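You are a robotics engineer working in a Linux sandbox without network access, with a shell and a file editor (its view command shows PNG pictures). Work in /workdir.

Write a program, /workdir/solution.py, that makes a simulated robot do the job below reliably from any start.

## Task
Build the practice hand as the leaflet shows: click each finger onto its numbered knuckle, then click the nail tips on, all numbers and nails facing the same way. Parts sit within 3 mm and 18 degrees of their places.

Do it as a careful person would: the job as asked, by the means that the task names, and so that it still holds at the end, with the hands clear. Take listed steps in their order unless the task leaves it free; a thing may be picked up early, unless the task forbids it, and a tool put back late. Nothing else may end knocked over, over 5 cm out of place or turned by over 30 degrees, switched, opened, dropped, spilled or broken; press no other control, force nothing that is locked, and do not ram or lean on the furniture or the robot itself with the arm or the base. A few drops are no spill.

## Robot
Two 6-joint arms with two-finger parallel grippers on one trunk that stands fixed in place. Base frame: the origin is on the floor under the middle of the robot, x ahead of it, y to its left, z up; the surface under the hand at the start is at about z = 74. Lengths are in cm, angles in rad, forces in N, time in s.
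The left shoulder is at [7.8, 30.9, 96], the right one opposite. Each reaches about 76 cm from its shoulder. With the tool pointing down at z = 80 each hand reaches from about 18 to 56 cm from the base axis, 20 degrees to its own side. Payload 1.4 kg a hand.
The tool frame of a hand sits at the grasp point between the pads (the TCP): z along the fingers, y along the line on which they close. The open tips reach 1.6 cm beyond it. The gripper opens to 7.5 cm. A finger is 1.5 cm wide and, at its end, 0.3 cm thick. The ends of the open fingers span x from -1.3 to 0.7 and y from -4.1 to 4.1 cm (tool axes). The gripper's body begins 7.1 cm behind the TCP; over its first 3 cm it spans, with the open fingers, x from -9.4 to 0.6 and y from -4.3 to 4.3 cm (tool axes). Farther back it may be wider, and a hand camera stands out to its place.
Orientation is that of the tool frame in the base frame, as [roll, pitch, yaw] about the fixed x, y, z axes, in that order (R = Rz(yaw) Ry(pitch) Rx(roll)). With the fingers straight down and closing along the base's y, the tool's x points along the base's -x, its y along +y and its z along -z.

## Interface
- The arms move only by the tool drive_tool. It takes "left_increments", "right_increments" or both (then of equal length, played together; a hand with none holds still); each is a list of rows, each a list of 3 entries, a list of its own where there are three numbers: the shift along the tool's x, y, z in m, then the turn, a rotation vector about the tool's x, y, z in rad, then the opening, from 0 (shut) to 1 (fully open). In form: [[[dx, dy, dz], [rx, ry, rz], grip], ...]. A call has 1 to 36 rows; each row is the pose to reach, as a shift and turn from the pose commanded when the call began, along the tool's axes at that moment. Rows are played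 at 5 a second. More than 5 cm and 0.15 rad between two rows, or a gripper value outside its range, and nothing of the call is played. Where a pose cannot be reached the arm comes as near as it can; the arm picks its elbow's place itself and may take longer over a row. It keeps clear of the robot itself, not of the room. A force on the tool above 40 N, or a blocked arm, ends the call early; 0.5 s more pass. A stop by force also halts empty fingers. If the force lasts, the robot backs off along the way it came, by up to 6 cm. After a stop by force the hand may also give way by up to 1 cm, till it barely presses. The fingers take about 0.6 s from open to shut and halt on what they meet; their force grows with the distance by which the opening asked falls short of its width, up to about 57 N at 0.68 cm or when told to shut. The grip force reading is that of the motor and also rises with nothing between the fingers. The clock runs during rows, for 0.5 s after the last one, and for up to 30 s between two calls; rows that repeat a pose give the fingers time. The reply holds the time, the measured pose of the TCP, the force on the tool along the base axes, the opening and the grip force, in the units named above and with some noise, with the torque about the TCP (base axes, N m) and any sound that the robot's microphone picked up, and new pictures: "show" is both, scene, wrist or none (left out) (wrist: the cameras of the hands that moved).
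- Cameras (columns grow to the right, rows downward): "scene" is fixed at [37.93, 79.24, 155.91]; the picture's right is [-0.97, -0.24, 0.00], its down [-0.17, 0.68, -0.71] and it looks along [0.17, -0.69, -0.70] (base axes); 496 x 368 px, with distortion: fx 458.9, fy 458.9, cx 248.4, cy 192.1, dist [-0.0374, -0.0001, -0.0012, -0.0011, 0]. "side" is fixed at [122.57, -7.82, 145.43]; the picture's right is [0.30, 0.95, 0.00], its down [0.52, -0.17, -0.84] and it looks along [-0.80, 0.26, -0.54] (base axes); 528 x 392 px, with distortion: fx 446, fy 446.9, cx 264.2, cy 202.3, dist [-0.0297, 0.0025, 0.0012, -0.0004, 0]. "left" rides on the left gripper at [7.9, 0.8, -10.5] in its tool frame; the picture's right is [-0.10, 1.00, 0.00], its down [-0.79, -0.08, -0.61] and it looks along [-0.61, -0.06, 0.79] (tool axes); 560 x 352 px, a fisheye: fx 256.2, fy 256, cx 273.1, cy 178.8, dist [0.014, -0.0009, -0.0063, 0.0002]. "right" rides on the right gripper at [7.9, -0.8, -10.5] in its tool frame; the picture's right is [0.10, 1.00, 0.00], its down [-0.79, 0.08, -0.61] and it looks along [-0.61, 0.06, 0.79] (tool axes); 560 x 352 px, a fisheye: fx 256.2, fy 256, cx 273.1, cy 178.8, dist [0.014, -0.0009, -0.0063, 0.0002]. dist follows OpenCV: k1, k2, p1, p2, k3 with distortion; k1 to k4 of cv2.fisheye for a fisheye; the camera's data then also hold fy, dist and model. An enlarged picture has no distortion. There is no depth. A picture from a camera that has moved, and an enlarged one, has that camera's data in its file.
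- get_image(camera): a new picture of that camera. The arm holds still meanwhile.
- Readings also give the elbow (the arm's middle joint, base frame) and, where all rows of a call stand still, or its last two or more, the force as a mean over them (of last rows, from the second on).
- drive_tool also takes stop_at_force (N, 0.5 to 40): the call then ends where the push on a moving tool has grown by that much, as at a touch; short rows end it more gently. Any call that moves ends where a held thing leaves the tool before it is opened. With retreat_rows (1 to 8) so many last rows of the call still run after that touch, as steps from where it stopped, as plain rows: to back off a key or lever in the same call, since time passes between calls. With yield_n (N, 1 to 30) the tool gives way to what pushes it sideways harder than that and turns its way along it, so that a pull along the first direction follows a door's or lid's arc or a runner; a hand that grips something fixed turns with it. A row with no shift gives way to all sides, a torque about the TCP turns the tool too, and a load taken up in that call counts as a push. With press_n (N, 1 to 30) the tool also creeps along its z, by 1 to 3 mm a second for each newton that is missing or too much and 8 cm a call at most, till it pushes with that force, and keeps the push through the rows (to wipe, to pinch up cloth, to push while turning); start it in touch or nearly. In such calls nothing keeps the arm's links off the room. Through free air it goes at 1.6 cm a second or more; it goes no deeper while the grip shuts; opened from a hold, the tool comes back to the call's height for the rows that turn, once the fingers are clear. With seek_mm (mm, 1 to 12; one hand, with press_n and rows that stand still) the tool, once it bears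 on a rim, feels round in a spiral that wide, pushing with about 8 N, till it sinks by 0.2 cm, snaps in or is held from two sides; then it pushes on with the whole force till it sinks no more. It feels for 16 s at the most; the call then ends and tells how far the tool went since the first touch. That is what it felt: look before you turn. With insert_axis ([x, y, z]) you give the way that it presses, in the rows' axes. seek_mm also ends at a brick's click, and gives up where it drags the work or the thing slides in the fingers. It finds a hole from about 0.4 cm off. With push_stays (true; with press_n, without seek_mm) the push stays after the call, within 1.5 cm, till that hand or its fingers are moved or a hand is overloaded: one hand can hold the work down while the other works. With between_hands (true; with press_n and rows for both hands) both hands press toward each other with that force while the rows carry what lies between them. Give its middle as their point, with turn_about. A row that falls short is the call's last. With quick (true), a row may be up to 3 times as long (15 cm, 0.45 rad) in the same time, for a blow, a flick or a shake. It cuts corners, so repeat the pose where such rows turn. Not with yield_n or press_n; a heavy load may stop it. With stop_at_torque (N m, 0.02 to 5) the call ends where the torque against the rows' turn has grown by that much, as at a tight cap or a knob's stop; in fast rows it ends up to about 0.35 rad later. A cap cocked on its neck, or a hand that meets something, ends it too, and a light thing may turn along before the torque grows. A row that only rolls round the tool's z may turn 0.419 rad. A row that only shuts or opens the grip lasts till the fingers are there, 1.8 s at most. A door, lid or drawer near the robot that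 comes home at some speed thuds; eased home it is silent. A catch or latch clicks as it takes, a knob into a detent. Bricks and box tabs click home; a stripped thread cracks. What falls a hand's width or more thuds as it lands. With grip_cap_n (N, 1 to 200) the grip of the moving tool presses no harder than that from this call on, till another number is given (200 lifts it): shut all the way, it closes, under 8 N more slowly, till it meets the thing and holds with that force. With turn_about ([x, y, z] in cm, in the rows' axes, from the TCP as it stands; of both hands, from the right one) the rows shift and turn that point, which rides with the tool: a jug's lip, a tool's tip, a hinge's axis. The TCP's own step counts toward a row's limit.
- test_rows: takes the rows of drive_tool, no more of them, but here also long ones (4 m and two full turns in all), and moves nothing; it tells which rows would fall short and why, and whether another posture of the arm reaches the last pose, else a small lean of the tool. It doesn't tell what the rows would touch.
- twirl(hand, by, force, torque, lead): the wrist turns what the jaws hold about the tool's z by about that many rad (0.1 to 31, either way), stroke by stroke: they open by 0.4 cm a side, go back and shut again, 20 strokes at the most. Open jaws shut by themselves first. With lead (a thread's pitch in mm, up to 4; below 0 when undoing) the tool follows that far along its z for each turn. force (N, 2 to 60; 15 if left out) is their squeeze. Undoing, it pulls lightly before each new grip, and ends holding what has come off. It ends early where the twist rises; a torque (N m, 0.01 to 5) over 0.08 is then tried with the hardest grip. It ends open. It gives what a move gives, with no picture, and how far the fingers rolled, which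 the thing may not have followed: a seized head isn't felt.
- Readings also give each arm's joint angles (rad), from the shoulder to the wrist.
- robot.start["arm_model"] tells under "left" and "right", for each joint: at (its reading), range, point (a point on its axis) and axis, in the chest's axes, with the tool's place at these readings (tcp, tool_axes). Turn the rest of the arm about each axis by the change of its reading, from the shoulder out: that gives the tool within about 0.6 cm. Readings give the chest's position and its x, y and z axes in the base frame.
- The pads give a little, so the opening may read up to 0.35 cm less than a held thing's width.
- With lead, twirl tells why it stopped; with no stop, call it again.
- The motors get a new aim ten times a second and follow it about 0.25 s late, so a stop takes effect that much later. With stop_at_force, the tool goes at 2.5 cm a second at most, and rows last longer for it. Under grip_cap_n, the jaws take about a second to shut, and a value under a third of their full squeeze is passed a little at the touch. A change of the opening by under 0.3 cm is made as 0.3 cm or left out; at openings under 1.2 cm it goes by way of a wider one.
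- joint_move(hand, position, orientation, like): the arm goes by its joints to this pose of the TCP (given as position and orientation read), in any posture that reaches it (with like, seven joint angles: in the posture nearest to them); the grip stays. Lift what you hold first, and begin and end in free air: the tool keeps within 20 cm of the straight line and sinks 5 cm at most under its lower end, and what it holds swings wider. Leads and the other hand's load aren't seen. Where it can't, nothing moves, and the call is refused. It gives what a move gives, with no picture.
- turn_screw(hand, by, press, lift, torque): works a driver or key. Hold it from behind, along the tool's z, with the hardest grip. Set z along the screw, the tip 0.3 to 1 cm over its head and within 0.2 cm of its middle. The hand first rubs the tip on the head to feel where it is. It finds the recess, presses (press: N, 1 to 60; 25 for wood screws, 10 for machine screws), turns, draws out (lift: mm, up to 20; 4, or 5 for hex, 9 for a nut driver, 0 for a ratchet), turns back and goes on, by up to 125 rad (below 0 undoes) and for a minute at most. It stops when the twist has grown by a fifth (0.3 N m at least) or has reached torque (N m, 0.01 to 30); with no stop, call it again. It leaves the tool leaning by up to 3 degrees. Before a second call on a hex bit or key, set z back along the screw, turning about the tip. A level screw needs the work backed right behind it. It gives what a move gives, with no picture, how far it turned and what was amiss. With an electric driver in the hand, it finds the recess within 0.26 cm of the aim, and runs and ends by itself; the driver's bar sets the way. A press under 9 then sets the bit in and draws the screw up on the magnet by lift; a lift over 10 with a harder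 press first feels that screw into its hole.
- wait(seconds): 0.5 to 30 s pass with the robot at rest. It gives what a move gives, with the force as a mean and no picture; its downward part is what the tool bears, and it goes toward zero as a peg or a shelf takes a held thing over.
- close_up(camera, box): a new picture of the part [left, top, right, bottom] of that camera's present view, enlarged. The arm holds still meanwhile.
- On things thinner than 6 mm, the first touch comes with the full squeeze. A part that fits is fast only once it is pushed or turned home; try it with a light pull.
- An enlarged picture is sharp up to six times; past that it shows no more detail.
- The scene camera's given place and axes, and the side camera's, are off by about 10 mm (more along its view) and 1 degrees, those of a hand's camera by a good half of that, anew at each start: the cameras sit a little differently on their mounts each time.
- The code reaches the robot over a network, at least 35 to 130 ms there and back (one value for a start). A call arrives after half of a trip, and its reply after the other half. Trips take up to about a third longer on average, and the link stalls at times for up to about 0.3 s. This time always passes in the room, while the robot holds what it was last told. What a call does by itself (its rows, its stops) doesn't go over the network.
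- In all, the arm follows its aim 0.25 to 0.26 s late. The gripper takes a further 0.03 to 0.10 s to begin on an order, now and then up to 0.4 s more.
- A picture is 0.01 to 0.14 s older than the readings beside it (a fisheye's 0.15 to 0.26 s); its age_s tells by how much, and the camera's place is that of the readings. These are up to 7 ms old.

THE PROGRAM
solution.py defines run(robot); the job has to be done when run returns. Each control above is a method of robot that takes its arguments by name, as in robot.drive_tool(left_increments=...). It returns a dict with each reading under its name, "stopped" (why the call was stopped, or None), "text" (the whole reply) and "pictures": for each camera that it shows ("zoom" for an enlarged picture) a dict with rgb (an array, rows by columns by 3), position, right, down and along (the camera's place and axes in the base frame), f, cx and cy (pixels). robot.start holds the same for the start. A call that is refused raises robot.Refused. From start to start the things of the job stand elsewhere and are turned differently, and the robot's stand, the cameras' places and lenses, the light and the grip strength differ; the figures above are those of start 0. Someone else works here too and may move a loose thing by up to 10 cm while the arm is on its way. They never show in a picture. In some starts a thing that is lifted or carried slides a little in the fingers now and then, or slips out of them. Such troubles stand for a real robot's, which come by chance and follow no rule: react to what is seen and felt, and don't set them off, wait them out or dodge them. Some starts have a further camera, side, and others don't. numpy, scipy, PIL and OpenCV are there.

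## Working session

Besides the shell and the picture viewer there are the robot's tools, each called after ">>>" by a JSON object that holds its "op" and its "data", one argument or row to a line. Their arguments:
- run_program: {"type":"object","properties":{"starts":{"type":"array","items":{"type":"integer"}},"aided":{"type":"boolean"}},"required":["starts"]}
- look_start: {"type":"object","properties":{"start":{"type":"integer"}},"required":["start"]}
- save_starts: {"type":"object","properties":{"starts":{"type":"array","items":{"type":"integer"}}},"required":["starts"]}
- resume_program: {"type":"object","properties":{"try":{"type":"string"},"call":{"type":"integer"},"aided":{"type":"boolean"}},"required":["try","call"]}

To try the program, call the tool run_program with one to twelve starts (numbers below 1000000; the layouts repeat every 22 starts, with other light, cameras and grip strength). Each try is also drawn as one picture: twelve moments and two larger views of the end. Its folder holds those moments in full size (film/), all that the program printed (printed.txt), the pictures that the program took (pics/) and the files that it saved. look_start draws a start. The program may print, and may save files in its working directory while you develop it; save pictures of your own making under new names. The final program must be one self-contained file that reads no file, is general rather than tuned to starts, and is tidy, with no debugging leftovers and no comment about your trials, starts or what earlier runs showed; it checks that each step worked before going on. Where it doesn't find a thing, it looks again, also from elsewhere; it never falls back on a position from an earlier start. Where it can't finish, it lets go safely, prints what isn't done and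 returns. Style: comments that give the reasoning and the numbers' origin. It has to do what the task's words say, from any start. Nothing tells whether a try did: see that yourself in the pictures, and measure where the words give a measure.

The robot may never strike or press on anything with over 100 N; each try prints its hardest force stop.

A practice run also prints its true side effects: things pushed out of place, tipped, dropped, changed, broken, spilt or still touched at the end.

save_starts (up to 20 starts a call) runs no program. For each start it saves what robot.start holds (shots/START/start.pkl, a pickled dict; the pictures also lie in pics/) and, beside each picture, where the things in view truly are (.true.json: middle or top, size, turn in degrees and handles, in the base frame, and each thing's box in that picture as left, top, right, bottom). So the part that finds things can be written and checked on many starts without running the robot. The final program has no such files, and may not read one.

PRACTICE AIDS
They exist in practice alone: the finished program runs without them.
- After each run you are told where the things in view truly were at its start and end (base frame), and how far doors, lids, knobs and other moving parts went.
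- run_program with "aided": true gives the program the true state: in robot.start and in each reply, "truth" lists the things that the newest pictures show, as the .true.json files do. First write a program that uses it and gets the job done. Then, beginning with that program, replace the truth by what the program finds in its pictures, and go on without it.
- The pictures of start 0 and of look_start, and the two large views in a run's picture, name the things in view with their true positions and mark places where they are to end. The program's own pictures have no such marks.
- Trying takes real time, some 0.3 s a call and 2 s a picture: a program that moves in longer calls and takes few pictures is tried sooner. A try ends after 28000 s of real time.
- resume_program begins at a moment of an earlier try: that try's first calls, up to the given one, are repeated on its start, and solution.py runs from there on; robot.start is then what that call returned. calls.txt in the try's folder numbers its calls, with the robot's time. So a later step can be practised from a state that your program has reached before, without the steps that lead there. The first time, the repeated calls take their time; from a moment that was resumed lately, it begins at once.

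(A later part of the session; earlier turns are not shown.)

```bash
cd /workdir && cat mk.sh && wc -l src/*.py && cat src/a_core.py
```

```text
cat src/a_core.py src/b_arm.py src/c_job.py src/x_dbg.py > solution.py; python3 -c "import ast;ast.parse(open('solution.py').read())"
  354 src/a_core.py
  192 src/b_arm.py
  359 src/c_job.py
   16 src/e10.py
   13 src/e11.py
   14 src/e12.py
   15 src/e13.py
   77 src/e3.py
   32 src/e4.py
   27 src/e5.py
   16 src/e6.py
    8 src/e7.py
   10 src/e8.py
   11 src/e9.py
   60 src/ej.py
  311 src/old_a_core.py
  136 src/old_b_arm.py
   24 src/old_x_dbg.py
   81 src/x_dbg.py
 1756 total
import re
from functools import partial

import cv2
import numpy as np
from scipy.spatial.transform import Rotation

# ---------------------------------------------------------------- poses


def turn(v):
    return cv2.Rodrigues(np.asarray(v, float))[0]


def turn_vector(R):
    return Rotation.from_matrix(R).as_rotvec()


def pose(p=(0, 0, 0), R=np.eye(3)):
    T = np.eye(4)
    T[:3, :3], T[:3, 3] = R, p
    return T


def inverse(T):
    return pose(-T[:3, :3].T @ T[:3, 3], T[:3, :3].T)


def apply(T, P):
    return np.asarray(P, float) @ T[:3, :3].T + T[:3, 3]


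def unit(v):
    return v / (np.linalg.norm(v, axis=-1, keepdims=True) + 1e-12)


def nudge(T, d):
    """T shifted by d[:3] and turned by d[3:], in its own axes."""
    return T @ pose(d[:3], turn(d[3:]))


def offset(A, B):
    """The nudge that takes pose A to pose B."""
    D = inverse(A) @ B
    return np.r_[D[:3, 3], turn_vector(D[:3, :3])]


def leaning(azimuth, tilt):
    """Tool axes with the fingers leaning from straight down toward an azimuth (degrees), closing level."""
    return turn([0, 0, np.radians(azimuth)]) @ turn([0, -np.radians(tilt), 0]) @ np.diag([-1., 1, -1])


# ---------------------------------------------------------------- shapes

class Solid:
    """A stack of convex rings. Knows its visible edges and what it hides."""

    def __init__(self, rings, creases=(), skip=(), boxy=False, traced=True):
        rings = np.asarray(rings, float)
        self.traced, self.boxy = traced, boxy
        mid = rings.mean(1, keepdims=True)
        cap = np.ones_like(rings[:1])
        V = self.corners = np.concatenate([mid[:1] * cap, rings, mid[-1:] * cap])
        W = np.roll(V, -1, 1)
        N = unit(np.cross(W[1:] - V[:-1], V[1:] - W[:-1]))
        self.normals = N * np.sign(N[0, 0] @ (mid[0, 0] - mid[-1, 0]))
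        self.levels = (self.normals * (V[1:] + V[:-1] + W[1:] + W[:-1]) / 4).sum(-1)
        self.crease = np.isin(np.arange(len(rings)), creases)
        self.used = ~np.isin(np.arange(len(rings)), skip)
        # Each slice between two rings is convex. It is taken a little small, so as not to hide its own edges.
        up = self.normals[-1, 0]
        h = mid[:, 0] @ up
        self.wall_normals = np.concatenate([self.normals[1:-1], np.tile([up, -up], (len(h) - 1, 1, 1))], 1)
        self.wall_levels = np.c_[self.levels[1:-1] - 0.015, h[1:] + 1e-3, 1e-3 - h[:-1]]
        self.wall_levels[-1, -2] -= 0.015
        self.wall_levels[0, -1] -= 0.015
        self.centre = mid.mean((0, 1))
        self.radius = np.linalg.norm(rings - self.centre, axis=-1).max()

    def edges(self, eye):
        """Both ends of the outlines and creases that face the eye."""
        front = self.normals @ eye > self.levels
        V, W = self.corners, np.roll(self.corners, -1, 1)
        a, b = front[1:-1], np.roll(front[1:-1], 1, 1)
        along = (a != b) | (a & b & self.boxy)
        around = ((front[1:] != front[:-1]) | (front[1:] & self.crease[:, None])) & self.used[:, None]
        return np.r_[V[1:-2][along], V[1:-1][around]], np.r_[V[2:-1][along], W[1:-1][around]]

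    def hides(self, eye, P, grow=0.):
        d, w = P - eye, self.centre - eye
        a, r = unit(d) @ w, self.radius + grow
        near = np.nonzero((w @ w - a * a < r * r) & (a - r < np.linalg.norm(d, axis=1)))[0]
        hidden = np.zeros(len(P), bool)
        if len(near):
            rate = np.einsum('bpk,nk->nbp', self.wall_normals, d[near])
            t = (self.wall_levels + grow - self.wall_normals @ eye) / np.where(rate == 0, 1e-12, rate)
            hidden[near] = (np.where(rate < 0, t, 0).max(2) < np.where(rate >= 0, t, 1).min(2)).any(1)
        return hidden


ROUND = np.c_[np.cos(np.arange(32) * np.pi / 16), np.sin(np.arange(32) * np.pi / 16)]


def lathe(profile, at=(0, 0, 0), **options):
    return Solid([np.c_[r * ROUND, np.full(32, z)] + at for r, z in profile], **options)


KNUCKLES = np.array([[0, -6.4, 9.4], [0, -3.225, 13.9], [0, -1.075, 14.3], [0, 1.075, 14.0], [0, 3.225, 13.2]])
KNUCKLE_RADII = [1.09, 0.985, 0.985, 0.985, 0.935]
LENGTHS = [3.6, 5.0, 6.0, 5.5, 4.0]
FINGER_RADII = [(1.02, 0.99, 1.05)] + 3 * [(0.92, 0.892, 0.922)] + [(0.855, 0.834, 0.86)]
FINGER_PEGS = np.array([(-2.8, 0, 1.4), (-2.8, -7, 1.4), (2.8, 3.5, 1.4), (-2.8, 7, 1.4), (2.8, -3.5, 1.4)])
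NAIL_PEGS = FINGER_PEGS[[4, 3, 1, 0, 2]]


def peg(at, r, h, chamfer):
    return lathe([(r, 0), (r, h - chamfer), (r - chamfer, h)], at, creases=[1])


def finger(i, at=(0, 0, 0)):
    L, (base, waist, bulge) = LENGTHS[i], FINGER_RADII[i]
    body = lathe([(base, 0), (waist, 0.39 * L), (bulge, 0.567 * L), (0.81, L)], at, creases=[3], skip=[1, 2])
    return [body, peg(np.add(at, [0, 0, L]), 0.36, 0.8, 0.11)]


def nail(at=(0, 0, 0)):
    body = lathe([(0.82, 0), (0.816, 1.45), (0.74, 1.91), (0.53, 2.33)], at, creases=[3], skip=[1, 2])
    t = np.linspace(-1, 1, 9)
    plate = Solid([np.c_[0.66 * (t * w) ** 2 - 0.885, t * w, np.full(9, z)] + at for z, w in
                   [(0.8, 0.28), (1.0, 0.645), (1.63, 0.742), (2.5, 0.716), (3.17, 0.59), (3.69, 0.27)]])
    return [body, plate]


def stand():
    solids = [lathe([(5.96, 0), (5.96, 1.46), (5.7, 1.6)])]
    for at, r, foot in zip(KNUCKLES, KNUCKLE_RADII, [8.2] + 4 * [12.9]):
        solids.append(lathe([(r, foot - at[2]), (r, -0.1), (r - 0.1, 0)], at, creases=[1], skip=[0]))
        solids.append(peg(at, 0.425, 1.2, 0.13))
    oval = np.sign(ROUND) * abs(ROUND) ** 0.6
    palm = [(1.8, 2.6, 1.4), (1.6, 2.4, 4.5), (1.7, 3.7, 7), (1.5, 4.3, 10.5), (1.2, 4.2, 12.9)]
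    solids.append(Solid([np.c_[oval * (a, b), np.full(32, z)] for a, b, z in palm], traced=False))
    ball = [(1.3, -2, 4.8), (1.2, -4.5, 7), (1, -6, 8.5)]
    solids.append(Solid([np.c_[ROUND * (r, 1.3 * r) + (0, y), np.full(32, z)] for r, y, z in ball], traced=False))
    return solids


def block():
    square = np.array([(-1, -1), (1, -1), (1, 1), (-1, 1)])
    return [Solid([np.c_[square * (4.8 - cut, 9.2 - cut), np.full(4, z)]
                   for cut, z in [(0, 0), (0, 1.25), (0.15, 1.4)]], creases=[1], skip=[0])]


def jaws(opening):
    rings = [(-3.6, -5.14, 0.24, 1.79), (-1.15, -2.93, 0.1, 0.77), (0.2, -1.7, 0.01, 0.53),
             (1.5, -0.45, 0.01, 0.31), (1.6, -0.35, 0.01, 0.26)]
    y = opening / 2
    return [Solid([[(back, s * (y + inner), z), (0.7, s * (y + inner), z), (0.7, s * (y + outer), z),
                    (back, s * (y + 0.6 * outer + 0.06), z)] for z, back, inner, outer in rings], boxy=True, skip=[0])
            for s in (-1, 1)]


# ---------------------------------------------------------------- matching shapes to pictures

class Picture:
    def __init__(self, shot):
        self.shot, self.rgb, self.f = shot, shot['rgb'], shot['f']
        self.fisheye = shot.get('model') == 'fisheye'
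        self.centre = np.array([shot['cx'], shot['cy']])
        self.size = np.array(self.rgb.shape[1::-1])
        axes = Rotation.from_matrix(np.c_[shot['right'], shot['down'], shot['along']]).as_matrix()
        self.place = pose(shot['position'], axes)
        self.grain = 1 if self.fisheye else 1.7
        smooth = cv2.GaussianBlur(self.rgb.astype(np.float32), (0, 0), 0.7 if self.fisheye else 1.1)
        r, g, b = cv2.split(2 * np.sqrt(smooth + 8))
        self.tones = np.dstack([(r + g + b) / 3, 1.5 * (r - g), (r + g) / 2 - b])

    def pixels(self, X):
        if self.fisheye:
            r = np.hypot(X[..., 0], X[..., 1]) + 1e-9
            t = np.arctan2(r, X[..., 2])
            gain = t * np.polyval([*self.shot['dist'][::-1], 1], t * t) / r
        else:
            gain = 1 / np.maximum(X[..., 2], 1e-3)
        return X[..., :2] * gain[..., None] * (self.f, self.shot.get('fy', self.f)) + self.centre

    def holds(self, u, margin=3):
        ok = ((u > margin) & (u < self.size - 1 - margin)).all(-1)
        return ok & (np.linalg.norm(u - self.centre, axis=-1) < 1.04 * self.f) if self.fisheye else ok

    def outline(self, solids, T, screens=(), gap=5, margin=3):
        eye, found = inverse(T)[:3, 3], []
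        for solid in solids:
            if solid.traced:
                a, b = solid.edges(eye)
                ray = (a + b) / 2 - eye
                length = self.f * np.linalg.norm(np.cross(b - a, ray), axis=1) / (ray * ray).sum(1)
                run = np.cumsum(length)
                at = np.arange(gap / 2, length.sum(), gap)
                k = np.searchsorted(run, at - 1e-6)
                found.append(np.c_[b[k] - ((run[k] - at) / length[k])[:, None] * (b - a)[k], unit((b - a)[k])])
        S = np.concatenate(found)
        X = apply(T, S[:, :3])
        S = S[(X[:, 2] > 2) & self.holds(self.pixels(X), margin)]
        for solid in solids:
            S = S[~solid.hides(eye, S[:, :3])]
        for group, place, grow in screens:
            for solid in group:
                S = S[~solid.hides(inverse(place)[:3, 3], apply(inverse(place) @ T, S[:, :3]), grow)]
        return S

    def trace(self, S, T):
        u = self.pixels(apply(T, S[:, :3]))
        return u, unit(self.pixels(apply(T, S[:, :3] + 0.01 * S[:, 3:])) - u)[:, ::-1] * (1, -1)

    def nearest_edge(self, u, n, spread):
        reach = int(np.ceil(2.5 * spread)) + 1
        steps = np.arange(-reach - 1, reach + 2)
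        line = 0
        for side in (-1.5, 0, 1.5):
            q = (u[:, None] + steps[:, None] * n[:, None] + side * n[:, None, ::-1] * (1, -1)).astype(np.float32)
            line = line + cv2.remap(self.tones, q, None, cv2.INTER_LINEAR, borderMode=cv2.BORDER_REPLICATE) / 3
        g = np.linalg.norm(line[:, 2:] - line[:, :-2], axis=2)
        before, mid, after = g[:, :-2], g[:, 1:-1], g[:, 2:]
        peak = (mid >= before) & (mid > after)
        off = steps[2:-2] + peak * 0.5 * (before - after) / np.minimum(before - 2 * mid + after, -1e-6)
        score = peak * mid ** 2 / (mid ** 2 + 1.44) * np.exp(-0.5 * (off / spread) ** 2)
        best = np.arange(len(u)), score.argmax(1)
        return off[best], score[best]

    def edge_maps(self, blur):
        gx, gy = cv2.Sobel(self.tones, -1, 1, 0) / 4, cv2.Sobel(self.tones, -1, 0, 1) / 4
        a, b, c = (gx * gx).sum(2), (gy * gy).sum(2), (gx * gy).sum(2)
        strength, angle = (a + b) / (a + b + 1.44), np.arctan2(2 * c, a - b)
        maps = []
        for k in range(12):
            m = (strength * np.maximum(np.cos(angle - k * np.pi / 6), 0) ** 3).astype(np.float32)
            m = cv2.GaussianBlur(cv2.dilate(m, np.ones((2 * blur + 1,) * 2)), (0, 0), blur)
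            maps.append(m - 0.7 * cv2.blur(m, (12 * blur + 1,) * 2))
        return np.array(maps)

    def search(self, solids, T, about, reach, screens=(), rolls=(0,), scales=(1,), blur=2):
        pivot = apply(T, about)
        S = self.outline(solids, T, screens, gap=7, margin=-reach / 2)
        pad = 2 * reach + 120
        maps = np.pad(self.edge_maps(blur), ((0, 0), (pad, pad), (pad, pad)))
        best = -np.inf, T, np.zeros(2)
        for roll in rolls:
            for scale in scales:
                trial = pose(pivot * (scale - 1), turn(unit(pivot) * roll)) @ T
                u, n = self.trace(S, trial)
                bins = np.round(np.arctan2(n[:, 1], n[:, 0]) * 12 / np.pi).astype(int) % 12
                votes = np.zeros((2 * reach // blur + 1,) * 2)
                for (x, y), k in zip(np.round(u).astype(int) + pad, bins):
                    if reach <= x < maps.shape[2] - reach and reach <= y < maps.shape[1] - reach:
                        votes += maps[k, y - reach:y + reach + 1:blur, x - reach:x + reach + 1:blur]
                if votes.max() > best[0]:
                    row, column = np.unravel_index(votes.argmax(), votes.shape)
                    best = votes.max(), trial, np.array([column, row]) * blur - reach
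        _, T, shift = best
        goal = self.pixels(pivot) + shift
        for _ in range(4):
            X = apply(T, about)
            u = self.pixels(X)
            slope = np.array([self.pixels(turn(1e-4 * a) @ X) - u for a in np.eye(3)]).T / 1e-4
            T = pose(R=turn(np.linalg.pinv(slope, 1e-3) @ (goal - u))) @ T
        return T

    def fit(self, solids, T, expected, doubt, screens=(), spreads=(5, 4, 3, 2.5, 2, 1.5, 1.2, 1, 1)):
        prior = np.linalg.inv(doubt)
        for k, spread in enumerate(np.maximum(spreads, self.grain)):
            if k % 3 == 0:
                S = self.outline(solids, T, screens)
                if len(S) < 12:
                    return expected, doubt, 0.
            u, n = self.trace(S, T)
            miss, score = self.nearest_edge(u, n, spread)
            J = np.array([((self.pixels(apply(nudge(T, d), S[:, :3])) - u) * n).sum(1) for d in 1e-4 * np.eye(6)]).T / 1e-4
            weighted = J.T * score / (1.5 * spread) ** 2
            info = prior + weighted @ J
            T = nudge(T, np.linalg.solve(info, weighted @ miss - prior @ offset(expected, T)))
        return T, np.linalg.inv(info), score.mean()

    def agreement(self, solids, T, screens=()):
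        """The share of a shape's visible outline that lies on an edge in the picture."""
        S = self.outline(solids, T, screens, gap=3)
        return self.nearest_edge(*self.trace(S, T), self.grain)[1].mean() if len(S) > 8 else 0.

    def spots(self, camera, level, disc):
        """Likely places (x, y, yaw) of the stand's dark disc or of a wooden block, from a plan view at that height."""
        step = 0.4
        x, y = np.meshgrid(np.arange(20, 78, step), np.arange(-60, 85, step))
        u = self.pixels(apply(inverse(camera), np.dstack([x, y, np.full_like(x, level)])))
        plan = cv2.remap(self.rgb, u.astype(np.float32), None, cv2.INTER_LINEAR)
        red, _, blue = cv2.split(cv2.GaussianBlur(np.log(plan + np.float32(15)), (0, 0), 1))
        if disc:
            tone, yaws = -np.maximum(red, blue), [0.]
            sides = [(6 * ROUND[k:k + 8], ROUND[k:k + 8]) for k in (4, 12, 20)]
        else:
            tone, yaws = red - blue, np.radians(np.arange(-88, 90, 4))
            run = np.linspace(-0.85, 0.85, 16)[:, None]
            sides = [((n + run * n[::-1]) * (4.8, 9.2), n) for n in np.array([(1, 0), (-1, 0), (0, 1), (0, -1)])]
        contrast = []
        for yaw in yaws:
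            steps = []
            for rim, normal in sides:
                kernel = np.zeros((61, 61), np.float32)
                for sign in (1, -1):
                    cells = np.round((rim - sign * 0.9 * normal) @ turn([0, 0, yaw])[:2, :2].T / step).astype(int) + 30
                    np.add.at(kernel, (cells[:, 1], cells[:, 0]), sign / len(rim))
                steps.append(cv2.filter2D(tone, -1, kernel))
            contrast.append(np.min(steps, 0))
        best, found = np.max(contrast, 0) * self.holds(u, 15) * (x < 70), []
        while len(found) < 3 and best.max() > 0.1:
            k = np.unravel_index(best.argmax(), best.shape)
            found.append((x[k], y[k], yaws[np.argmax([c[k] for c in contrast])]))
            best[np.hypot(x - x[k], y - y[k]) < 9] = 0
        return found


class Links:
    """Forward and inverse kinematics of one arm, from the robot's own arm model."""
    TURNING = [0, 1, 3, 4, 5, 6]

    def __init__(self, model, chest):
        self.home, self.limits = (np.array(model[k])[self.TURNING] for k in ('at', 'range'))
        self.limits[2, 0] = 0.4
        self.points = np.array(model['point'])[self.TURNING] + chest
        self.axes = unit(np.array(model['axis'])[self.TURNING])
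        self.tool = pose(np.add(model['tcp'], chest), Rotation.from_matrix(np.array(model['tool_axes']).T).as_matrix())

    def forward(self, q, slopes=False):
        T, points, axes = np.eye(4), [], []
        for point, axis, angle in zip(self.points, self.axes, q - self.home):
            points.append(apply(T, point))
            axes.append(T[:3, :3] @ axis)
            R = turn(axis * angle)
            T = T @ pose(point - R @ point, R)
        T = T @ self.tool
        return (T, np.c_[np.cross(axes, T[:3, 3] - np.array(points)), axes].T) if slopes else T

    def solve(self, goal, q):
        """Joint angles for a pose, and what is missed (cm, with a radian counted as 20 cm)."""
        weight = np.repeat([1, 20], 3)
        for _ in range(60):
            T, J = self.forward(q, True)
            miss = weight * np.r_[goal[:3, 3] - T[:3, 3], turn_vector(goal[:3, :3] @ T[:3, :3].T)]
            J = J * weight[:, None]
            pull = J.T @ miss
            J = J * ~np.where(pull < 0, q <= self.limits[:, 0], q >= self.limits[:, 1])
            step = np.linalg.solve(J.T @ J + (0.5 + 10 * np.linalg.norm(miss)) * np.eye(6), J.T @ miss)
            q = np.clip(q + step / max(1, abs(step).max() / 0.4), *self.limits.T)
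            if abs(step).max() < 1e-5:
                break
        return q, np.linalg.norm(miss)
```

```bash
cd /workdir && cat src/b_arm.py
```

```text
# ---------------------------------------------------------------- the arms

STIFFNESS = np.array([80, 80, 80, 10, 10, 10.])
FRICTION = np.array([6, 16, 11, 12, 6, 7]) / 1000
BACKLASH = 0.0029
FLEX = 0.05
STAND, FINGER_BLOCK, NAIL_BLOCK = range(3)


class Trouble(Exception):
    pass


class Belief:
    """Kalman estimate of the board's height, of x, y and yaw of the three things on it and of the arms' joint errors."""

    def __init__(self):
        self.x = np.r_[74.8, np.zeros(21)]
        self.P = np.diag(np.r_[0.7, np.ones(9), np.tile([.02, .015, .02, .03, .04, .04], 2)] ** 2)

    def place(self, body, x=None):
        x = self.x if x is None else x
        a, b, yaw = x[1 + 3 * body:4 + 3 * body]
        return pose((a, b, x[0]), turn([0, 0, yaw]))

    def guess(self, body, spot):
        slots = np.arange(3) + 1 + 3 * body
        self.x[slots], self.P[slots], self.P[:, slots] = spot, 0, 0
        self.unsettle(body, 2, 0.1)

    def unsettle(self, body, shift, yaw):
        slots = np.arange(3) + 1 + 3 * body
        self.P[slots, slots] += np.square([shift, shift, yaw])

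    def expect(self, view):
        T = view(self.x)
        H = np.array([offset(T, view(self.x + d)) for d in 1e-5 * np.eye(len(self.x))]).T / 1e-5
        return T, H, H @ self.P @ H.T

    def learn(self, view, seen, doubt):
        T, H, S = self.expect(view)
        gain = self.P @ H.T @ np.linalg.inv(S)
        self.P = self.P - gain @ (S - doubt) @ gain.T
        for _ in range(3):
            self.x = self.x + gain @ offset(view(self.x), seen)


class Arm:
    def __init__(self, robot, side, belief):
        self.robot, self.side, self.belief = robot, side, belief
        self.links = Links(robot.start['arm_model'][side], robot.start['chest position'])
        self.slots = np.arange(6) + (10 if side == 'left' else 16)
        self.q = self.aim = self.links.home
        self.grip, self.slack, self.sounds = 1., 0., ''
        self.kicks = np.outer([-1, 1], [0.005, 0.018, 0.012])
        self.note(robot.start)
        self.whole = Picture(robot.start['pictures'][side])
        self.mount = self.calibrate()
        self.anchor()

    def calibrate(self):
        told, shape, tips = inverse(self.whole.place) @ self.read, jaws(7.5), np.array([0, 0, 1.])
        found = self.whole.search(shape, told, tips, 24, scales=np.arange(0.88, 1.13, 0.03), blur=1)
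        found = pose(apply(found, tips) - told[:3, :3] @ tips, told[:3, :3])
        return inverse(self.whole.fit(shape, found, found, np.diag([1, 1, 1, 1e-4, 1e-4, 1e-4]),
                                      spreads=(3, 2, 2, 1.5, 1.5, 1, 1, 1))[0])

    def note(self, reply):
        self.reply, self.opening = reply, reply[self.side + '_gripper_width']
        self.sounds += ' '.join(re.findall('heard:.*', reply['text']))
        self.read = pose(reply[self.side + '_position'],
                         Rotation.from_euler('xyz', reply[self.side + '_orientation']).as_matrix())
        q = self.links.solve(self.read, self.q)[0]
        self.slack = np.clip(self.slack - (q[0] - self.q[0]), -BACKLASH, BACKLASH)
        self.belief.P[self.slots, self.slots] += min(0.005, 0.012 * abs(q - self.q).max()) ** 2
        self.q = q

    def error(self, x=None):
        """What the joints' true angles have beyond their readings."""
        return (self.belief.x if x is None else x)[self.slots] + np.r_[self.slack, FLEX * (self.q - self.aim)[1:]]

    def tool(self, x=None):
        return self.links.forward(self.q + self.error(x))

    def levers(self, q, point):
        """How a point of the tool shifts with each joint (cm/rad)."""
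        T, J = self.links.forward(q, True)
        return J[:3] + np.cross(J[3:].T, T[:3, :3] @ point).T

    def reaches(self, goal):
        q, miss = self.links.solve(goal, self.links.home)
        return miss < 0.05 and abs(q[:, None] - self.links.limits).min() > 0.04

    def picture(self, centre=None, half=0):
        """The wrist camera's view; with a centre (camera axes) an enlarged part of it."""
        if half:
            u = np.clip(self.whole.pixels(centre), half, self.whole.size - half)
            box = [float(v) for v in (*(u - half), *(u + half))]
            picture = Picture(self.robot.close_up(camera=self.side, box=box)['pictures']['zoom'])
        else:
            picture = Picture(self.robot.get_image(camera=self.side)['pictures'][self.side])
        self.belief.P[self.slots, self.slots] += 0.0015 ** 2
        return picture

    def anchor(self):
        self.aim = self.q
        self.note(self.robot.joint_move(
            hand=self.side, position=self.read[:3, 3].tolist(), like=self.reply[self.side + '_joint angles'],
            orientation=Rotation.from_matrix(self.read[:3, :3]).as_euler('xyz').tolist()))

    def steer(self, aims):
        """Plays joint aims as rows."""
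        steps = [self.aim]
        for aim in aims:
            d = offset(self.links.forward(steps[-1]), self.links.forward(aim))
            count = int(max(np.linalg.norm(d[:3]) / 4, np.linalg.norm(d[3:]) / 0.12)) + 1
            steps += list(np.linspace(steps[-1], aim, count + 1)[1:])
        for k in range(1, len(steps), 36):
            part, origin = steps[k:k + 36], self.links.forward(self.aim)
            rows = [[(d[:3] / 100).tolist(), d[3:].tolist(), self.grip]
                    for d in (offset(origin, self.links.forward(aim)) for aim in part)]
            self.note(self.robot.drive_tool(**{self.side + '_increments': rows}))
            self.aim = part[-1]
            if self.reply['stopped']:
                self.anchor()
                return False
        return True

    def ease(self, q):
        """The aim that leaves the joints at q in the middle of their friction bands."""
        return q + np.r_[self.kicks.mean(0), 0, 0, 0]

    def move(self, *goals, stride=2.5):
        error = self.error()
        T, q, lead, aims = self.tool(), self.q, 0, []
        for goal in goals:
            d = offset(T, goal)
            count = int(max(np.linalg.norm(d[:3]) / stride, np.linalg.norm(d[3:]) / 0.08)) + 1
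            for k in range(1, count + 1):
                step = turn(T[:3, :3] @ d[3:] * k / count) @ T[:3, :3]
                change = self.links.solve(pose(apply(T, d[:3] * k / count), step), q + error)[0] - error - q
                lead = lead + (np.sign(change) * FRICTION - lead) * np.minimum(1, abs(change) / 0.004)
                q = q + change
                aims.append(self.ease(q) + lead)
            T = goal
        return self.steer(aims + [aims[-1]] + [self.ease(q)] * (2 if q[2] > 0.9 else 5))

    def trim(self, point, target, above=0., within=(0.1, 0.2, 0.08), tries=8):
        for k in range(tries + 1):
            J = self.levers(self.q + self.error(), point)[:, :3]
            change = np.linalg.solve(J, target - apply(self.tool(), point))
            change[1] += above / J[2, 1]
            off = abs(change) * np.hypot(*J[:2]) / within
            off[1] = abs(change[1] * J[2, 1]) / within[1]
            if off.max() < 1 or k == tries:
                return off.max() < 1
            busy, before, way = np.nonzero(off > 0.7)[0], self.q, np.sign(change)
            side = (way[busy] > 0).astype(int)
            goal = before.copy()
            goal[busy] += change[busy]
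            kick = self.ease(goal)
            kick[busy] = goal[busy] + self.kicks[side, busy] + np.clip(change, -0.008, 0.008)[busy]
            aims = np.array([kick, self.ease(goal), self.ease(goal)])
            if 0 in busy:
                aims[:, 0] = np.linspace(self.aim[0], goal[0] + self.kicks[side[0], 0], 4)[1:]
            if not self.steer(aims):
                return False
            short = np.clip(0.7 * (goal - self.q)[busy], -0.004, 0.004)
            limits = np.sort(way[busy, None] * FRICTION[busy, None] * [0.25, 2]).T
            self.kicks[side, busy] = np.clip(self.kicks[side, busy] + short, *limits)

    def relax(self):
        return self.steer([self.ease(self.q)] * 2)

    def lower(self, point, by):
        """Lowers a point of the tool (or lifts it) by the shoulder alone."""
        goal = self.q - np.eye(6)[1] * by / self.levers(self.q, point)[2, 1]
        push = self.ease(goal) + np.sign(goal - self.q) * FRICTION
        return self.steer([*np.linspace(self.ease(self.q), push, 5)[1:], push])

    def press(self, point, level, forces):
        """Winds up the soft joints so that a point of the tool, held at that level, pushes with these forces (N) in turn."""
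        error, T = self.error(), self.tool()
        q = self.links.solve(pose([0, 0, level - apply(T, point)[2]]) @ T, self.q + error)[0]
        give = self.levers(q, point) / 100 / STIFFNESS
        return self.steer([self.ease(q - error) + force @ give for force in forces])

    def open_to(self, width):
        self.grip = min(1., width / 7.5)
        return self.steer([self.aim] * 6)
```

```bash
cd /workdir && cat src/c_job.py
```

```text
# ---------------------------------------------------------------- the job

FINGER_NAMES = ['thumb', 'index finger', 'middle finger', 'ring finger', 'little finger']
COLOURS = ['red', 'blue', 'yellow', 'green', 'purple']
BODY_NAMES = ['hand stand', 'finger block', 'nail block']
ORDER = [0, 1, 4, 2, 3]

FINGER_GRASPS = [[('left', 5, 45, .7, 2.9)],
                 [('left', -20, 42, .6, 3.7)],
                 [('left', -58, 44, 1.05, 4.9), ('left', -45, 50, 1.15, 5.5)],
                 [('left', -64, 45, 1.05, 5.2), ('left', -54, 45, 1.1, 5.25)],
                 [('left', -45, 42, .75, 3.2)]]
NAIL_GRASPS = [[('right', 14, 48, .9, 1.9), ('left', 3, 48, .9, 1.9)],
               [('right', 60, 51, 1.05, 1.9), ('left', -68, 35, .3, 2.1), ('left', -60, 35, .3, 2.1)],
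               [('left', -62, 48, 1, 1.9)],
               [('left', -66, 48, 1, 1.9), ('left', -60, 48, 1, 1.9)],
               [('left', -60, 48, 1, 1.9)]]
OVERVIEWS = [((36, 15, 103), 0, 15), ((34, -2, 103), -25, 20), ((34, -6, 103), 35, 20), ((36, 38, 103), 0, 15),
             ((40, 0, 105), 30, 30), ((42, 15, 106), 0, 25)]
UP = np.array([0, 0, 1.])


class Part:
    def __init__(self, i, is_nail):
        self.done = False
        if is_nail:
            self.name, self.shape, self.grasps = COLOURS[i] + ' nail tip', nail, NAIL_GRASPS[i]
            self.home, self.at, self.seat = NAIL_BLOCK, NAIL_PEGS[i], KNUCKLES[i] + LENGTHS[i] * UP
            self.height, self.width, self.peg = 3.7, 1.68, 0.8
        else:
            self.name, self.shape, self.grasps = FINGER_NAMES[i], partial(finger, i), FINGER_GRASPS[i]
            self.home, self.at, self.seat = FINGER_BLOCK, FINGER_PEGS[i], KNUCKLES[i]
            self.height, self.width, self.peg = LENGTHS[i] + 0.8, 2 * FINGER_RADII[i][2], 1.2
        self.body = self.home


def grasp(azimuth, tilt, ahead, height):
    return pose(turn([0, 0, np.radians(azimuth)]) @ [-ahead, 0, height], leaning(azimuth, tilt))


def circling(force):
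    sides = 3 * np.c_[ROUND[::4], np.zeros(8)]
    return [-0.6 * force * UP, *(sides - force * UP), sides[0] - force * UP, -force * UP, -6 * UP]


def ramp(peak):
    return np.outer(np.r_[np.linspace(6, peak, 6)[1:], peak, np.linspace(peak, 4, 4)[1:]], -UP)


class Job:
    def __init__(self, robot):
        self.belief = Belief()
        self.arms = {side: Arm(robot, side, self.belief) for side in ('left', 'right')}
        self.arm = self.arms['right']
        self.parts = [Part(i, is_nail) for is_nail in (False, True) for i in ORDER]
        self.bodies = [stand(),
                       block() + [peg(at, 0.4, 1.0, 0.12) for at in FINGER_PEGS],
                       block() + [peg(at, 0.34, 0.6, 0.1) for at in NAIL_PEGS]]
        self.found = set()
        self.held = self.hold = self.first_hold = None

    # ---- seeing

    def solids(self, body, without=None):
        return self.bodies[body] + [solid for part in self.parts if part.body == body and part is not without
                                    for solid in part.shape(part.at)]

    def view(self, body):
        return lambda x: inverse(self.arm.tool(x) @ self.arm.mount) @ self.belief.place(body, x)

    def screens(self, body):
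        """What may hide a body: the jaws, what they hold and the other bodies."""
        tool = inverse(self.arm.mount)
        screens = [(jaws(self.arm.opening), tool, 0.15)]
        screens += [(self.solids(other), self.view(other)(self.belief.x), 0.15) for other in self.found - {body}]
        return screens + ([(self.held.shape(), tool @ self.hold, 0.1)] if self.held else [])

    def match(self, picture, body, about, reach):
        expected, _, doubt = self.belief.expect(self.view(body))
        solids, screens, wide = self.solids(body), self.screens(body), reach > 20
        start = picture.search(solids, expected, about, reach, screens, rolls=np.radians([-6, -3, 0, 3, 6] if wide else [0]),
                               scales=(0.94, 1, 1.06) if wide else (0.97, 1, 1.03))
        return max((picture.fit(solids, T, expected, doubt, screens) for T in (expected, start)), key=lambda fit: fit[2])

    def shows(self, picture, part, T):
        """How well a picture shows a part in its place on its body, which is at T in the camera's axes."""
        screens = self.screens(part.body) + [(self.solids(part.body, without=part), T, 0.02)]
        return picture.agreement(part.shape(part.at), T, screens)

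    def look(self, body, about, reach=12, half=0):
        """Corrects the belief from a wrist picture. Gives the picture, or None if the body isn't where expected."""
        picture = self.arm.picture(apply(self.view(body)(self.belief.x), about), half)
        T, doubt, score = self.match(picture, body, about, reach)
        if score < (0.5 if half else 0.55):
            return None
        self.belief.learn(self.view(body), T, doubt)
        return picture

    def recognise(self, picture, body):
        """Seeks a body all over a picture of the board."""
        fits = []
        for x, y, yaw in picture.spots(self.arm.tool() @ self.arm.mount, self.belief.x[0] + 1.4, body == STAND):
            for extra in (-0.3, -0.15, 0, 0.15, 0.3) if body == STAND else (0, np.pi):
                self.belief.guess(body, (x, y, yaw + extra))
                T, doubt, score = self.match(picture, body, (0, 0, 0), 12)
                parts = [self.shows(picture, part, T) for part in self.parts if part.body == body]
                fits.append((score if body == STAND or not parts else (score + np.mean(parts)) / 2, (x, y, yaw + extra), T, doubt))
        self.dbg = sorted([round(float(f[0]), 2) for f in fits])[::-1]
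        score, spot, T, doubt = max(fits, key=lambda fit: fit[0], default=(0, None, None, None))
        if score > 0.6:
            self.belief.guess(body, spot)
            self.belief.learn(self.view(body), T, doubt)
            self.found.add(body)
        return body in self.found

    def locate(self, body):
        """Finds a body anywhere on the board, from above."""
        self.found.discard(body)
        for at, azimuth, tilt in OVERVIEWS:
            goal = pose(at, leaning(azimuth, tilt))
            if self.arm.reaches(goal):
                self.rise()
                self.arm.move(goal)
                if self.recognise(self.arm.picture(), body):
                    return
        raise Trouble('the %s was not found' % BODY_NAMES[body])

    def check_hold(self, picture):
        """Finds how the part sits in the jaws."""
        camera, solids = inverse(self.arm.mount), self.held.shape()
        screens = [self.screens(STAND)[0], (self.solids(STAND), self.view(STAND)(self.belief.x), 0.05)]
        expected, doubt = camera @ self.first_hold, np.diag([.06, .06, .1, .012, .012, .01]) ** 2
        start = picture.search(solids, expected, UP, 50, screens, rolls=np.radians([-8, -4, 0, 4, 8]), scales=(0.94, 1, 1.06))
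        fits = [picture.fit(solids, T, expected, doubt * widen ** 2, screens)
                for T, widen in ((camera @ self.hold, 1), (camera @ self.hold, 2.5), (start, 7))]
        best = max(fit[2] for fit in fits)
        k = next(k for k, fit in enumerate(fits) if fit[2] > best - 0.1)
        self.dbg = (k, [f[2] for f in fits], offset(expected, fits[k][0]), offset(expected, fits[2][0]))
        if best > 0.45:
            self.hold = self.arm.mount @ fits[k][0]
            if k:
                self.first_hold = self.hold

    # ---- moving about

    def rise(self):
        T = self.arm.tool()
        if T[2, 3] < 101:
            self.arm.move(pose((103 - T[2, 3]) * UP) @ T)

    def park(self):
        self.rise()
        self.arm.move(pose((26, 48 if self.arm.side == 'left' else -48, 103), leaning(0, 10)))

    def use(self, arm):
        if arm is not self.arm:
            self.park()
            self.arm = arm

    def travel(self, goal):
        """Goes up clear of the blocks' parts, along a lane 6 cm in front of the hand, and in and down to the goal."""
        frame = self.belief.place(STAND)
        start, end = (inverse(frame) @ T for T in (self.arm.tool(), goal))
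        floor = 1.4 + max([1] + [part.height for part in self.parts if part.body not in (STAND, None)]) + 3
        if self.held:
            floor += max(0, start[2, 3] - (start @ self.hold)[2, 3] - 1.5)
        path = [pose((min(T[0, 3], x), T[1, 3], max(T[2, 3], floor)), T[:3, :3])
                for T, x in ((start, np.inf), (start, -6), (end, -6), (end, np.inf))]
        arrived = self.arm.move(*[frame @ T for T in path], goal)
        self.check_grip()
        return arrived and np.linalg.norm(offset(goal, self.arm.tool())[:3]) < 2.5

    def approach(self, body, goal, about):
        """Goes to a pose near a body and sees that the body is still there."""
        for _ in range(3):
            if self.travel(goal()) and self.look(body, about, reach=40):
                return
            self.locate(body)
        raise Trouble('the %s could not be reached' % BODY_NAMES[body])

    # ---- taking a part

    def choose(self, part):
        for side, *numbers in part.grasps:
            G = grasp(*numbers)
            ends = [self.belief.place(part.body) @ pose(part.at), self.belief.place(STAND) @ pose(part.seat)]
            if all(self.arms[side].reaches(pose(up * UP) @ T @ G) for T in ends for up in (0, 5)):
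                break
        self.use(self.arms[side])
        return G

    def close_on(self, part, G):
        """Brings the open jaws, which stand about the part, to the grasp G and shuts them. Tells if the grasp is good."""
        arm, body, middle = self.arm, part.body, part.at + 2 * UP
        for _ in range(3):
            if not self.look(body, middle):
                return False
            goal = self.belief.place(body) @ pose(part.at) @ G
            if np.linalg.norm(offset(arm.tool(), goal)[3:]) > 0.025:
                arm.move(goal)
            before = arm.tool()
            if arm.trim(np.zeros(3), goal[:3, 3], within=(0.15, 0.12, 0.1)) and np.linalg.norm(offset(before, arm.tool())[:3]) < 0.3:
                break
        arm.open_to(0)
        self.belief.unsettle(body, 0.1, 0.01)
        if abs(arm.opening + 0.15 - part.width) > 0.3 or not self.look(body, middle):
            return False
        self.hold = self.first_hold = inverse(arm.tool()) @ self.belief.place(body) @ pose(part.at)
        miss = inverse(self.hold)[:3, 3] - G[:3, 3]
        self.dbg = miss[:2] @ unit(G[:2, 2]), miss[2]
        return abs(miss[:2] @ unit(G[:2, 2])) < 0.22 and abs(miss[2]) < 0.3

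    def pick(self, part):
        body = part.body
        if body not in self.found:
            self.locate(body)
        G = self.choose(part)
        hover = max(other.height for other in self.parts if other.body == body) + 3 - G[2, 3]

        def goal(up=hover):
            return self.belief.place(body) @ pose(part.at + up * UP) @ G

        for _ in range(3):
            self.arm.grip = 4.2 / 7.5
            self.approach(body, goal, part.at + 2 * UP)
            self.arm.move(goal(), goal(0), stride=1.2)
            for _ in range(2):
                if self.close_on(part, G):
                    self.held, part.body = part, None
                    self.arm.move(pose(2 * UP) @ self.arm.tool(), stride=0.4)
                    self.belief.unsettle(body, 0.1, 0.01)
                    return
                self.arm.open_to(4.2)
            self.arm.move(pose(hover * UP) @ self.arm.tool(), stride=1.2)
        raise Trouble('the %s could not be picked up' % part.name)

    def check_grip(self):
        if self.held and self.arm.opening < 0.8:
            part, self.held = self.held, None
            raise Trouble('the %s slipped out of the jaws' % part.name)

    # ---- putting it on

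    def base(self):
        """Where the held part's foot is, from its seat."""
        return (inverse(self.belief.place(STAND)) @ self.arm.tool() @ self.hold)[:3, 3] - self.held.seat

    def seat(self, *shift):
        return self.belief.place(STAND) @ pose(self.held.seat + shift)

    def goal(self, *shift):
        return self.seat(*shift) @ inverse(self.hold)

    def inspect(self):
        self.check_grip()
        between = self.held.seat + self.base() * 0.6 + 0.2 * self.held.height * UP
        picture = self.look(STAND, between, reach=16, half=95)
        if picture:
            self.check_hold(picture)
        return picture

    def line_up(self, aside):
        """Brings the part's foot 0.5 cm over its peg."""
        arm, peg = self.arm, self.held.peg
        for _ in range(4):
            if not self.inspect():
                return False
            if np.linalg.norm(offset(arm.tool(), self.goal(0, 0, 0))[3:]) > 0.03:
                arm.move(self.goal(*aside, peg + 0.8))
            before = self.base()
            arm.trim(self.hold[:3, 3], self.seat(*aside, peg)[:3, 3], above=0.5)
            if np.hypot(*(self.base() - before)[:2]) < 0.15:
                break
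        return np.hypot(*(self.base()[:2] - aside)) < 0.25

    def press_home(self):
        first = None
        for k, forces in enumerate([*map(circling, (6, 9, 13)), *map(ramp, (16, 22, 27, 31, 35))]):
            if k in (1, 2) and self.base()[2] < 0.35:
                continue
            level = self.seat(0, 0, max(0.15, self.base()[2] - 0.2))[2, 3]
            self.arm.press(self.hold[:3, 3], level, forces)
            self.belief.unsettle(STAND, 0.03, 0.005)
            self.check_grip()
            height, astray = self.base()[2], np.hypot(*self.base()[:2]) > 0.6
            first = height if first is None else first
            if 'snap' in self.arm.sounds:
                return True
            if astray or k >= 4 and height > max(0.35, first - 0.15):
                break
        return False

    def fit_on(self, part):
        arm = self.arm
        arm.sounds = ''
        for shift in (0, 0.22, -0.22, 0, 0.4, -0.4):
            if shift == 0:
                self.approach(STAND, lambda: self.goal(-3, 0, part.peg + 1), part.seat)
                self.inspect()
                arm.move(self.goal(-1.5, 0, part.peg + 0.8), self.goal(0, 0, part.peg + 0.8), stride=0.7)
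            ahead = unit((inverse(self.belief.place(STAND)) @ arm.tool())[:2, 2])
            if self.line_up(shift * ahead):
                arm.lower(self.hold[:3, 3], self.base()[2] - part.peg + 0.3)
                if self.press_home():
                    return
                arm.relax()
            for _ in range(3):
                if self.base()[2] < part.peg + 0.3:
                    arm.move(self.goal(*self.base()[:2], part.peg + 0.9), stride=0.4)
        raise Trouble('the %s would not go on' % part.name)

    def let_go(self, part):
        arm = self.arm
        arm.relax()
        arm.open_to(part.width + 0.4)
        part.body, part.at, self.held = STAND, part.seat, None
        frame = self.belief.place(STAND)
        T = inverse(frame) @ arm.tool()
        clear = part.seat[2] + part.height + 2.5 - T[2, 3]
        arm.move(frame @ pose((-0.3, 0, clear)) @ T, frame @ pose((-4, 0, clear)) @ T, stride=0.8)
        picture = self.look(STAND, part.seat + 2 * UP, reach=16, half=95)
        self.dbg = picture and [self.shows(picture, part, self.view(STAND)(self.belief.x) @ pose(z * UP)) for z in (0, .4)]
        part.done = True

    def put_down(self):
        """Stands the held part on the free middle strip of its block."""
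        part = self.held

        def goal(up=5):
            return self.belief.place(part.home) @ pose((0, part.at[1], 1.4 + up)) @ inverse(self.hold)

        self.approach(part.home, goal, (0, part.at[1], 1.4))
        self.arm.move(goal(), goal(-0.3), stride=0.8)
        self.arm.open_to(part.width + 1)
        self.held = None

    def build(self):
        self.use(self.arms['left'])
        self.locate(STAND)
        for part in self.parts:
            self.pick(part)
            self.fit_on(part)
            self.let_go(part)


def run(robot):
    job = Job(robot)
    try:
        job.build()
    except (Trouble, robot.Refused) as trouble:
        print('Stopped:', trouble)
        if job.held:
            job.put_down()
    job.park()
    undone = [part.name for part in job.parts if not part.done]
    if undone:
        print('Not put on:', ', '.join(undone))
```

```bash
cd /workdir && cat src/x_dbg.py && cat dev/sum.py && ls runs | tail -20
```

```text
# ---- dev hooks
import pickle, time as _tm
_T0 = _tm.time()
np.set_printoptions(precision=2, suppress=True, linewidth=200)
_N = [0]; _F = open('log.txt', 'w'); _T = [0]
def log(*a): print('%6.1f %4.0f %3.0f' % (_T[0], _tm.time() - _T0, _tm.process_time()), *a, file=_F, flush=True)
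def wrap(cls, name):
    def deco(f):
        old = getattr(cls, name); setattr(cls, name, lambda self, *a, **k: f(old, self, *a, **k))
    return deco
def overlay(pic, items, name):
    im = pic.rgb[:, :, ::-1].copy()
    for solids, T, screens in items:
        S = pic.outline(solids, T, screens, gap=6)
        if not len(S): continue
        u, n = pic.trace(S, T); r, w = pic.nearest_edge(u, n, 1.2)
        for p, ww in zip(u, w): cv2.circle(im, tuple(np.round(p * 16).astype(int)), 12, (0, 255, 0) if ww > .3 else (0, 0, 255), -1, cv2.LINE_AA, 4)
    f = 'v%03d_%s' % (_N[0], name); cv2.imwrite(f + '.jpg', im); return f
@wrap(Arm, 'note')
def _(old, s, r):
    old(s, r); _T[0] = r['time']; _N[0] += r is not s.robot.start
    if r.get('stopped'): log('#%d' % _N[0], 'STOPPED', r['stopped']); print('STOPPED', r['time'], r['stopped'])
    for h in re.findall('heard:.*', r['text']): log('#%d' % _N[0], h); 'snap' in h or print(r['time'], h)
@wrap(Arm, 'picture')
def _(old, s, *a, **k):
    _N[0] += 1; s.last = old(s, *a, **k); return s.last
@wrap(Arm, 'trim')
def _(old, s, point, target, *a, **k):
    n = _N[0]; m0 = apply(s.tool(), point) - target; r = old(s, point, target, *a, **k)
    log('   trim', r, _N[0] - n, m0, '->', apply(s.tool(), point) - target, (s.kicks.T * 1000).round().tolist()); return r
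@wrap(Arm, 'move')
def _(old, s, *g, **k):
    r = old(s, *g, **k); d = offset(g[-1], s.tool()); log('#%d' % _N[0], '  move', s.side, len(g), 'to', g[-1][:3, 3], 'miss', s.tool()[:3, 3] - g[-1][:3, 3], np.degrees(d[3:]).round(1)); return r
for _n in ('lower', 'press'):
    @wrap(Arm, _n)
    def _(old, s, *a, _n=_n, **k):
        r = old(s, *a, **k); log('#%d' % _N[0], '  ', _n, np.abs(a[-1]).max().round(2), 'base', _J[0].base() if _J[0].held else '', s.reply[s.side + '_force']); return r
_J = [None]
@wrap(Job, '__init__')
def _(old, s, r): _J[0] = s; old(s, r)
@wrap(Job, 'match')
def _(old, s, *a, **k): s.m = old(s, *a, **k); return s.m
@wrap(Job, 'look')
def _(old, s, body, about, **k):
    p = lambda: apply(inverse(s.belief.place(body)), s.arm.tool()[:3, 3]); p0 = p(); r = old(s, body, about, **k)
    f = overlay(s.arm.last, [(s.solids(body), s.m[0], s.screens(body))], 'look') if not (s.held and k.get('half')) or not r else ''
    log('#%d' % _N[0], ' look', body, k, 'q %.2f' % s.m[2], 'corr', p() - p0, 'FAIL' if not r else ''); return r
@wrap(Job, 'check_hold')
def _(old, s, pic):
    r = old(s, pic); k, sc_, c, d = s.dbg; V = s.view(STAND)(s.belief.x); sc = s.screens(STAND)
    overlay(pic, [(s.solids(STAND), V, sc), (s.held.shape(), inverse(s.arm.mount) @ s.hold, [sc[0], (s.solids(STAND), V, .05)])], 'hold')
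    rel = inverse(s.belief.place(STAND)) @ s.arm.tool() @ s.hold
    log('     hold', k, np.array(sc_), c[:3], np.degrees(c[3:5]).round(1), 'loose', d[:3], np.degrees(d[3:5]).round(1), 'BASE', s.base(), np.degrees(turn_vector(rel[:3, :3])).round(1)); return r
@wrap(Job, 'recognise')
def _(old, s, pic, body):
    r = old(s, pic, body); log('LOCATED' if r else 'locate FAIL', body, s.dbg[:6], s.belief.x[1 + 3 * body:4 + 3 * body], s.belief.x[0]); return r
@wrap(Job, 'close_on')
def _(old, s, part, G):
    s.dbg = (); r = old(s, part, G); log('closed', r if r else 'FAIL', s.arm.side, s.arm.opening, np.array(s.dbg)); return r
@wrap(Job, 'pick')
def _(old, s, part):
    log('PICK', part.name); old(s, part)
@wrap(Job, 'line_up')
def _(old, s, aside):
    r = old(s, aside); log('lined', r if r else 'FAIL', aside, s.base()); return r
@wrap(Job, 'fit_on')
def _(old, s, part):
    n = _N[0]; old(s, part); log('ON', part.name, _N[0] - n)
@wrap(Job, 'let_go')
def _(old, s, part):
    old(s, part); log('shown', part.name, np.array(s.dbg))
def resumed(robot, k, done):
    class Fake: start = pickle.load(open('/workdir/shots/%d/start.pkl' % (k % 22 if k >= 40 else k), 'rb'))
    keep = Arm.anchor; Arm.anchor = lambda s: None; j = Job(Fake); Arm.anchor = keep
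    for a in j.arms.values(): a.robot = robot; a.note(robot.start); a.note(robot.start); a.aim = a.q; a.grip = min(1, a.opening / 7.5)
    for a in j.arms.values(): a.anchor()
    j.arm = j.arms['left']
    for p in j.parts[:done]: p.done, p.body, p.at = True, STAND, p.seat
    return j
import sys,re,glob
for d in sorted(glob.glob('/workdir/runs/%s_start*'%sys.argv[1]),key=lambda d:int(d.split('start')[1])):
    try: L=open(d+'/log.txt').read().splitlines()
    except Exception: print(d,'no log'); continue
    out=[];peak=0;low=0
    for l in L:
        if 'PICK' in l: low=0
        if ' lower ' in l: low+=1
        m=re.search(r'press (\d+)',l)
        if m: peak=int(m.group(1))
        m=re.search(r' ON (\w+).* (\d+)$',l)
        if m: out.append('%s:%d%s'%(m.group(1)[:3],peak,'x%d'%low if low>1 else ''))
    print(d.split('/')[-1],L[-1].split()[0],' '.join(out))
    for l in L:
        if re.search('STOP|FAIL|picked False|TROUBLE|heard: (?!snap)',l): print('     ',l[:150])
        m=re.search(r'corr \[(.*?)\]',l)
        if m and max(abs(float(v)) for v in m.group(1).split())>2.5: print('     ',l[:150])
        m=re.search(r'hold (\d) \[(.*?)\]',l)
        if m and (m.group(1)=='2' or max(map(float,m.group(2).split()))<.45): print('     ',l[:170])
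        m=re.search(r'move .* miss \[(.*?)\]',l)
        if m and max(abs(float(v)) for v in m.group(1).split())>1: print('     ',l[:150])
019_start3
020_start3
021_start1
021_start9
022_start10
022_start11
022_start13
022_start14
022_start16
022_start18
022_start20
022_start22
022_start27
022_start34
022_start39
022_start6
023_start14
023_start34
024_start14
025_start27
```

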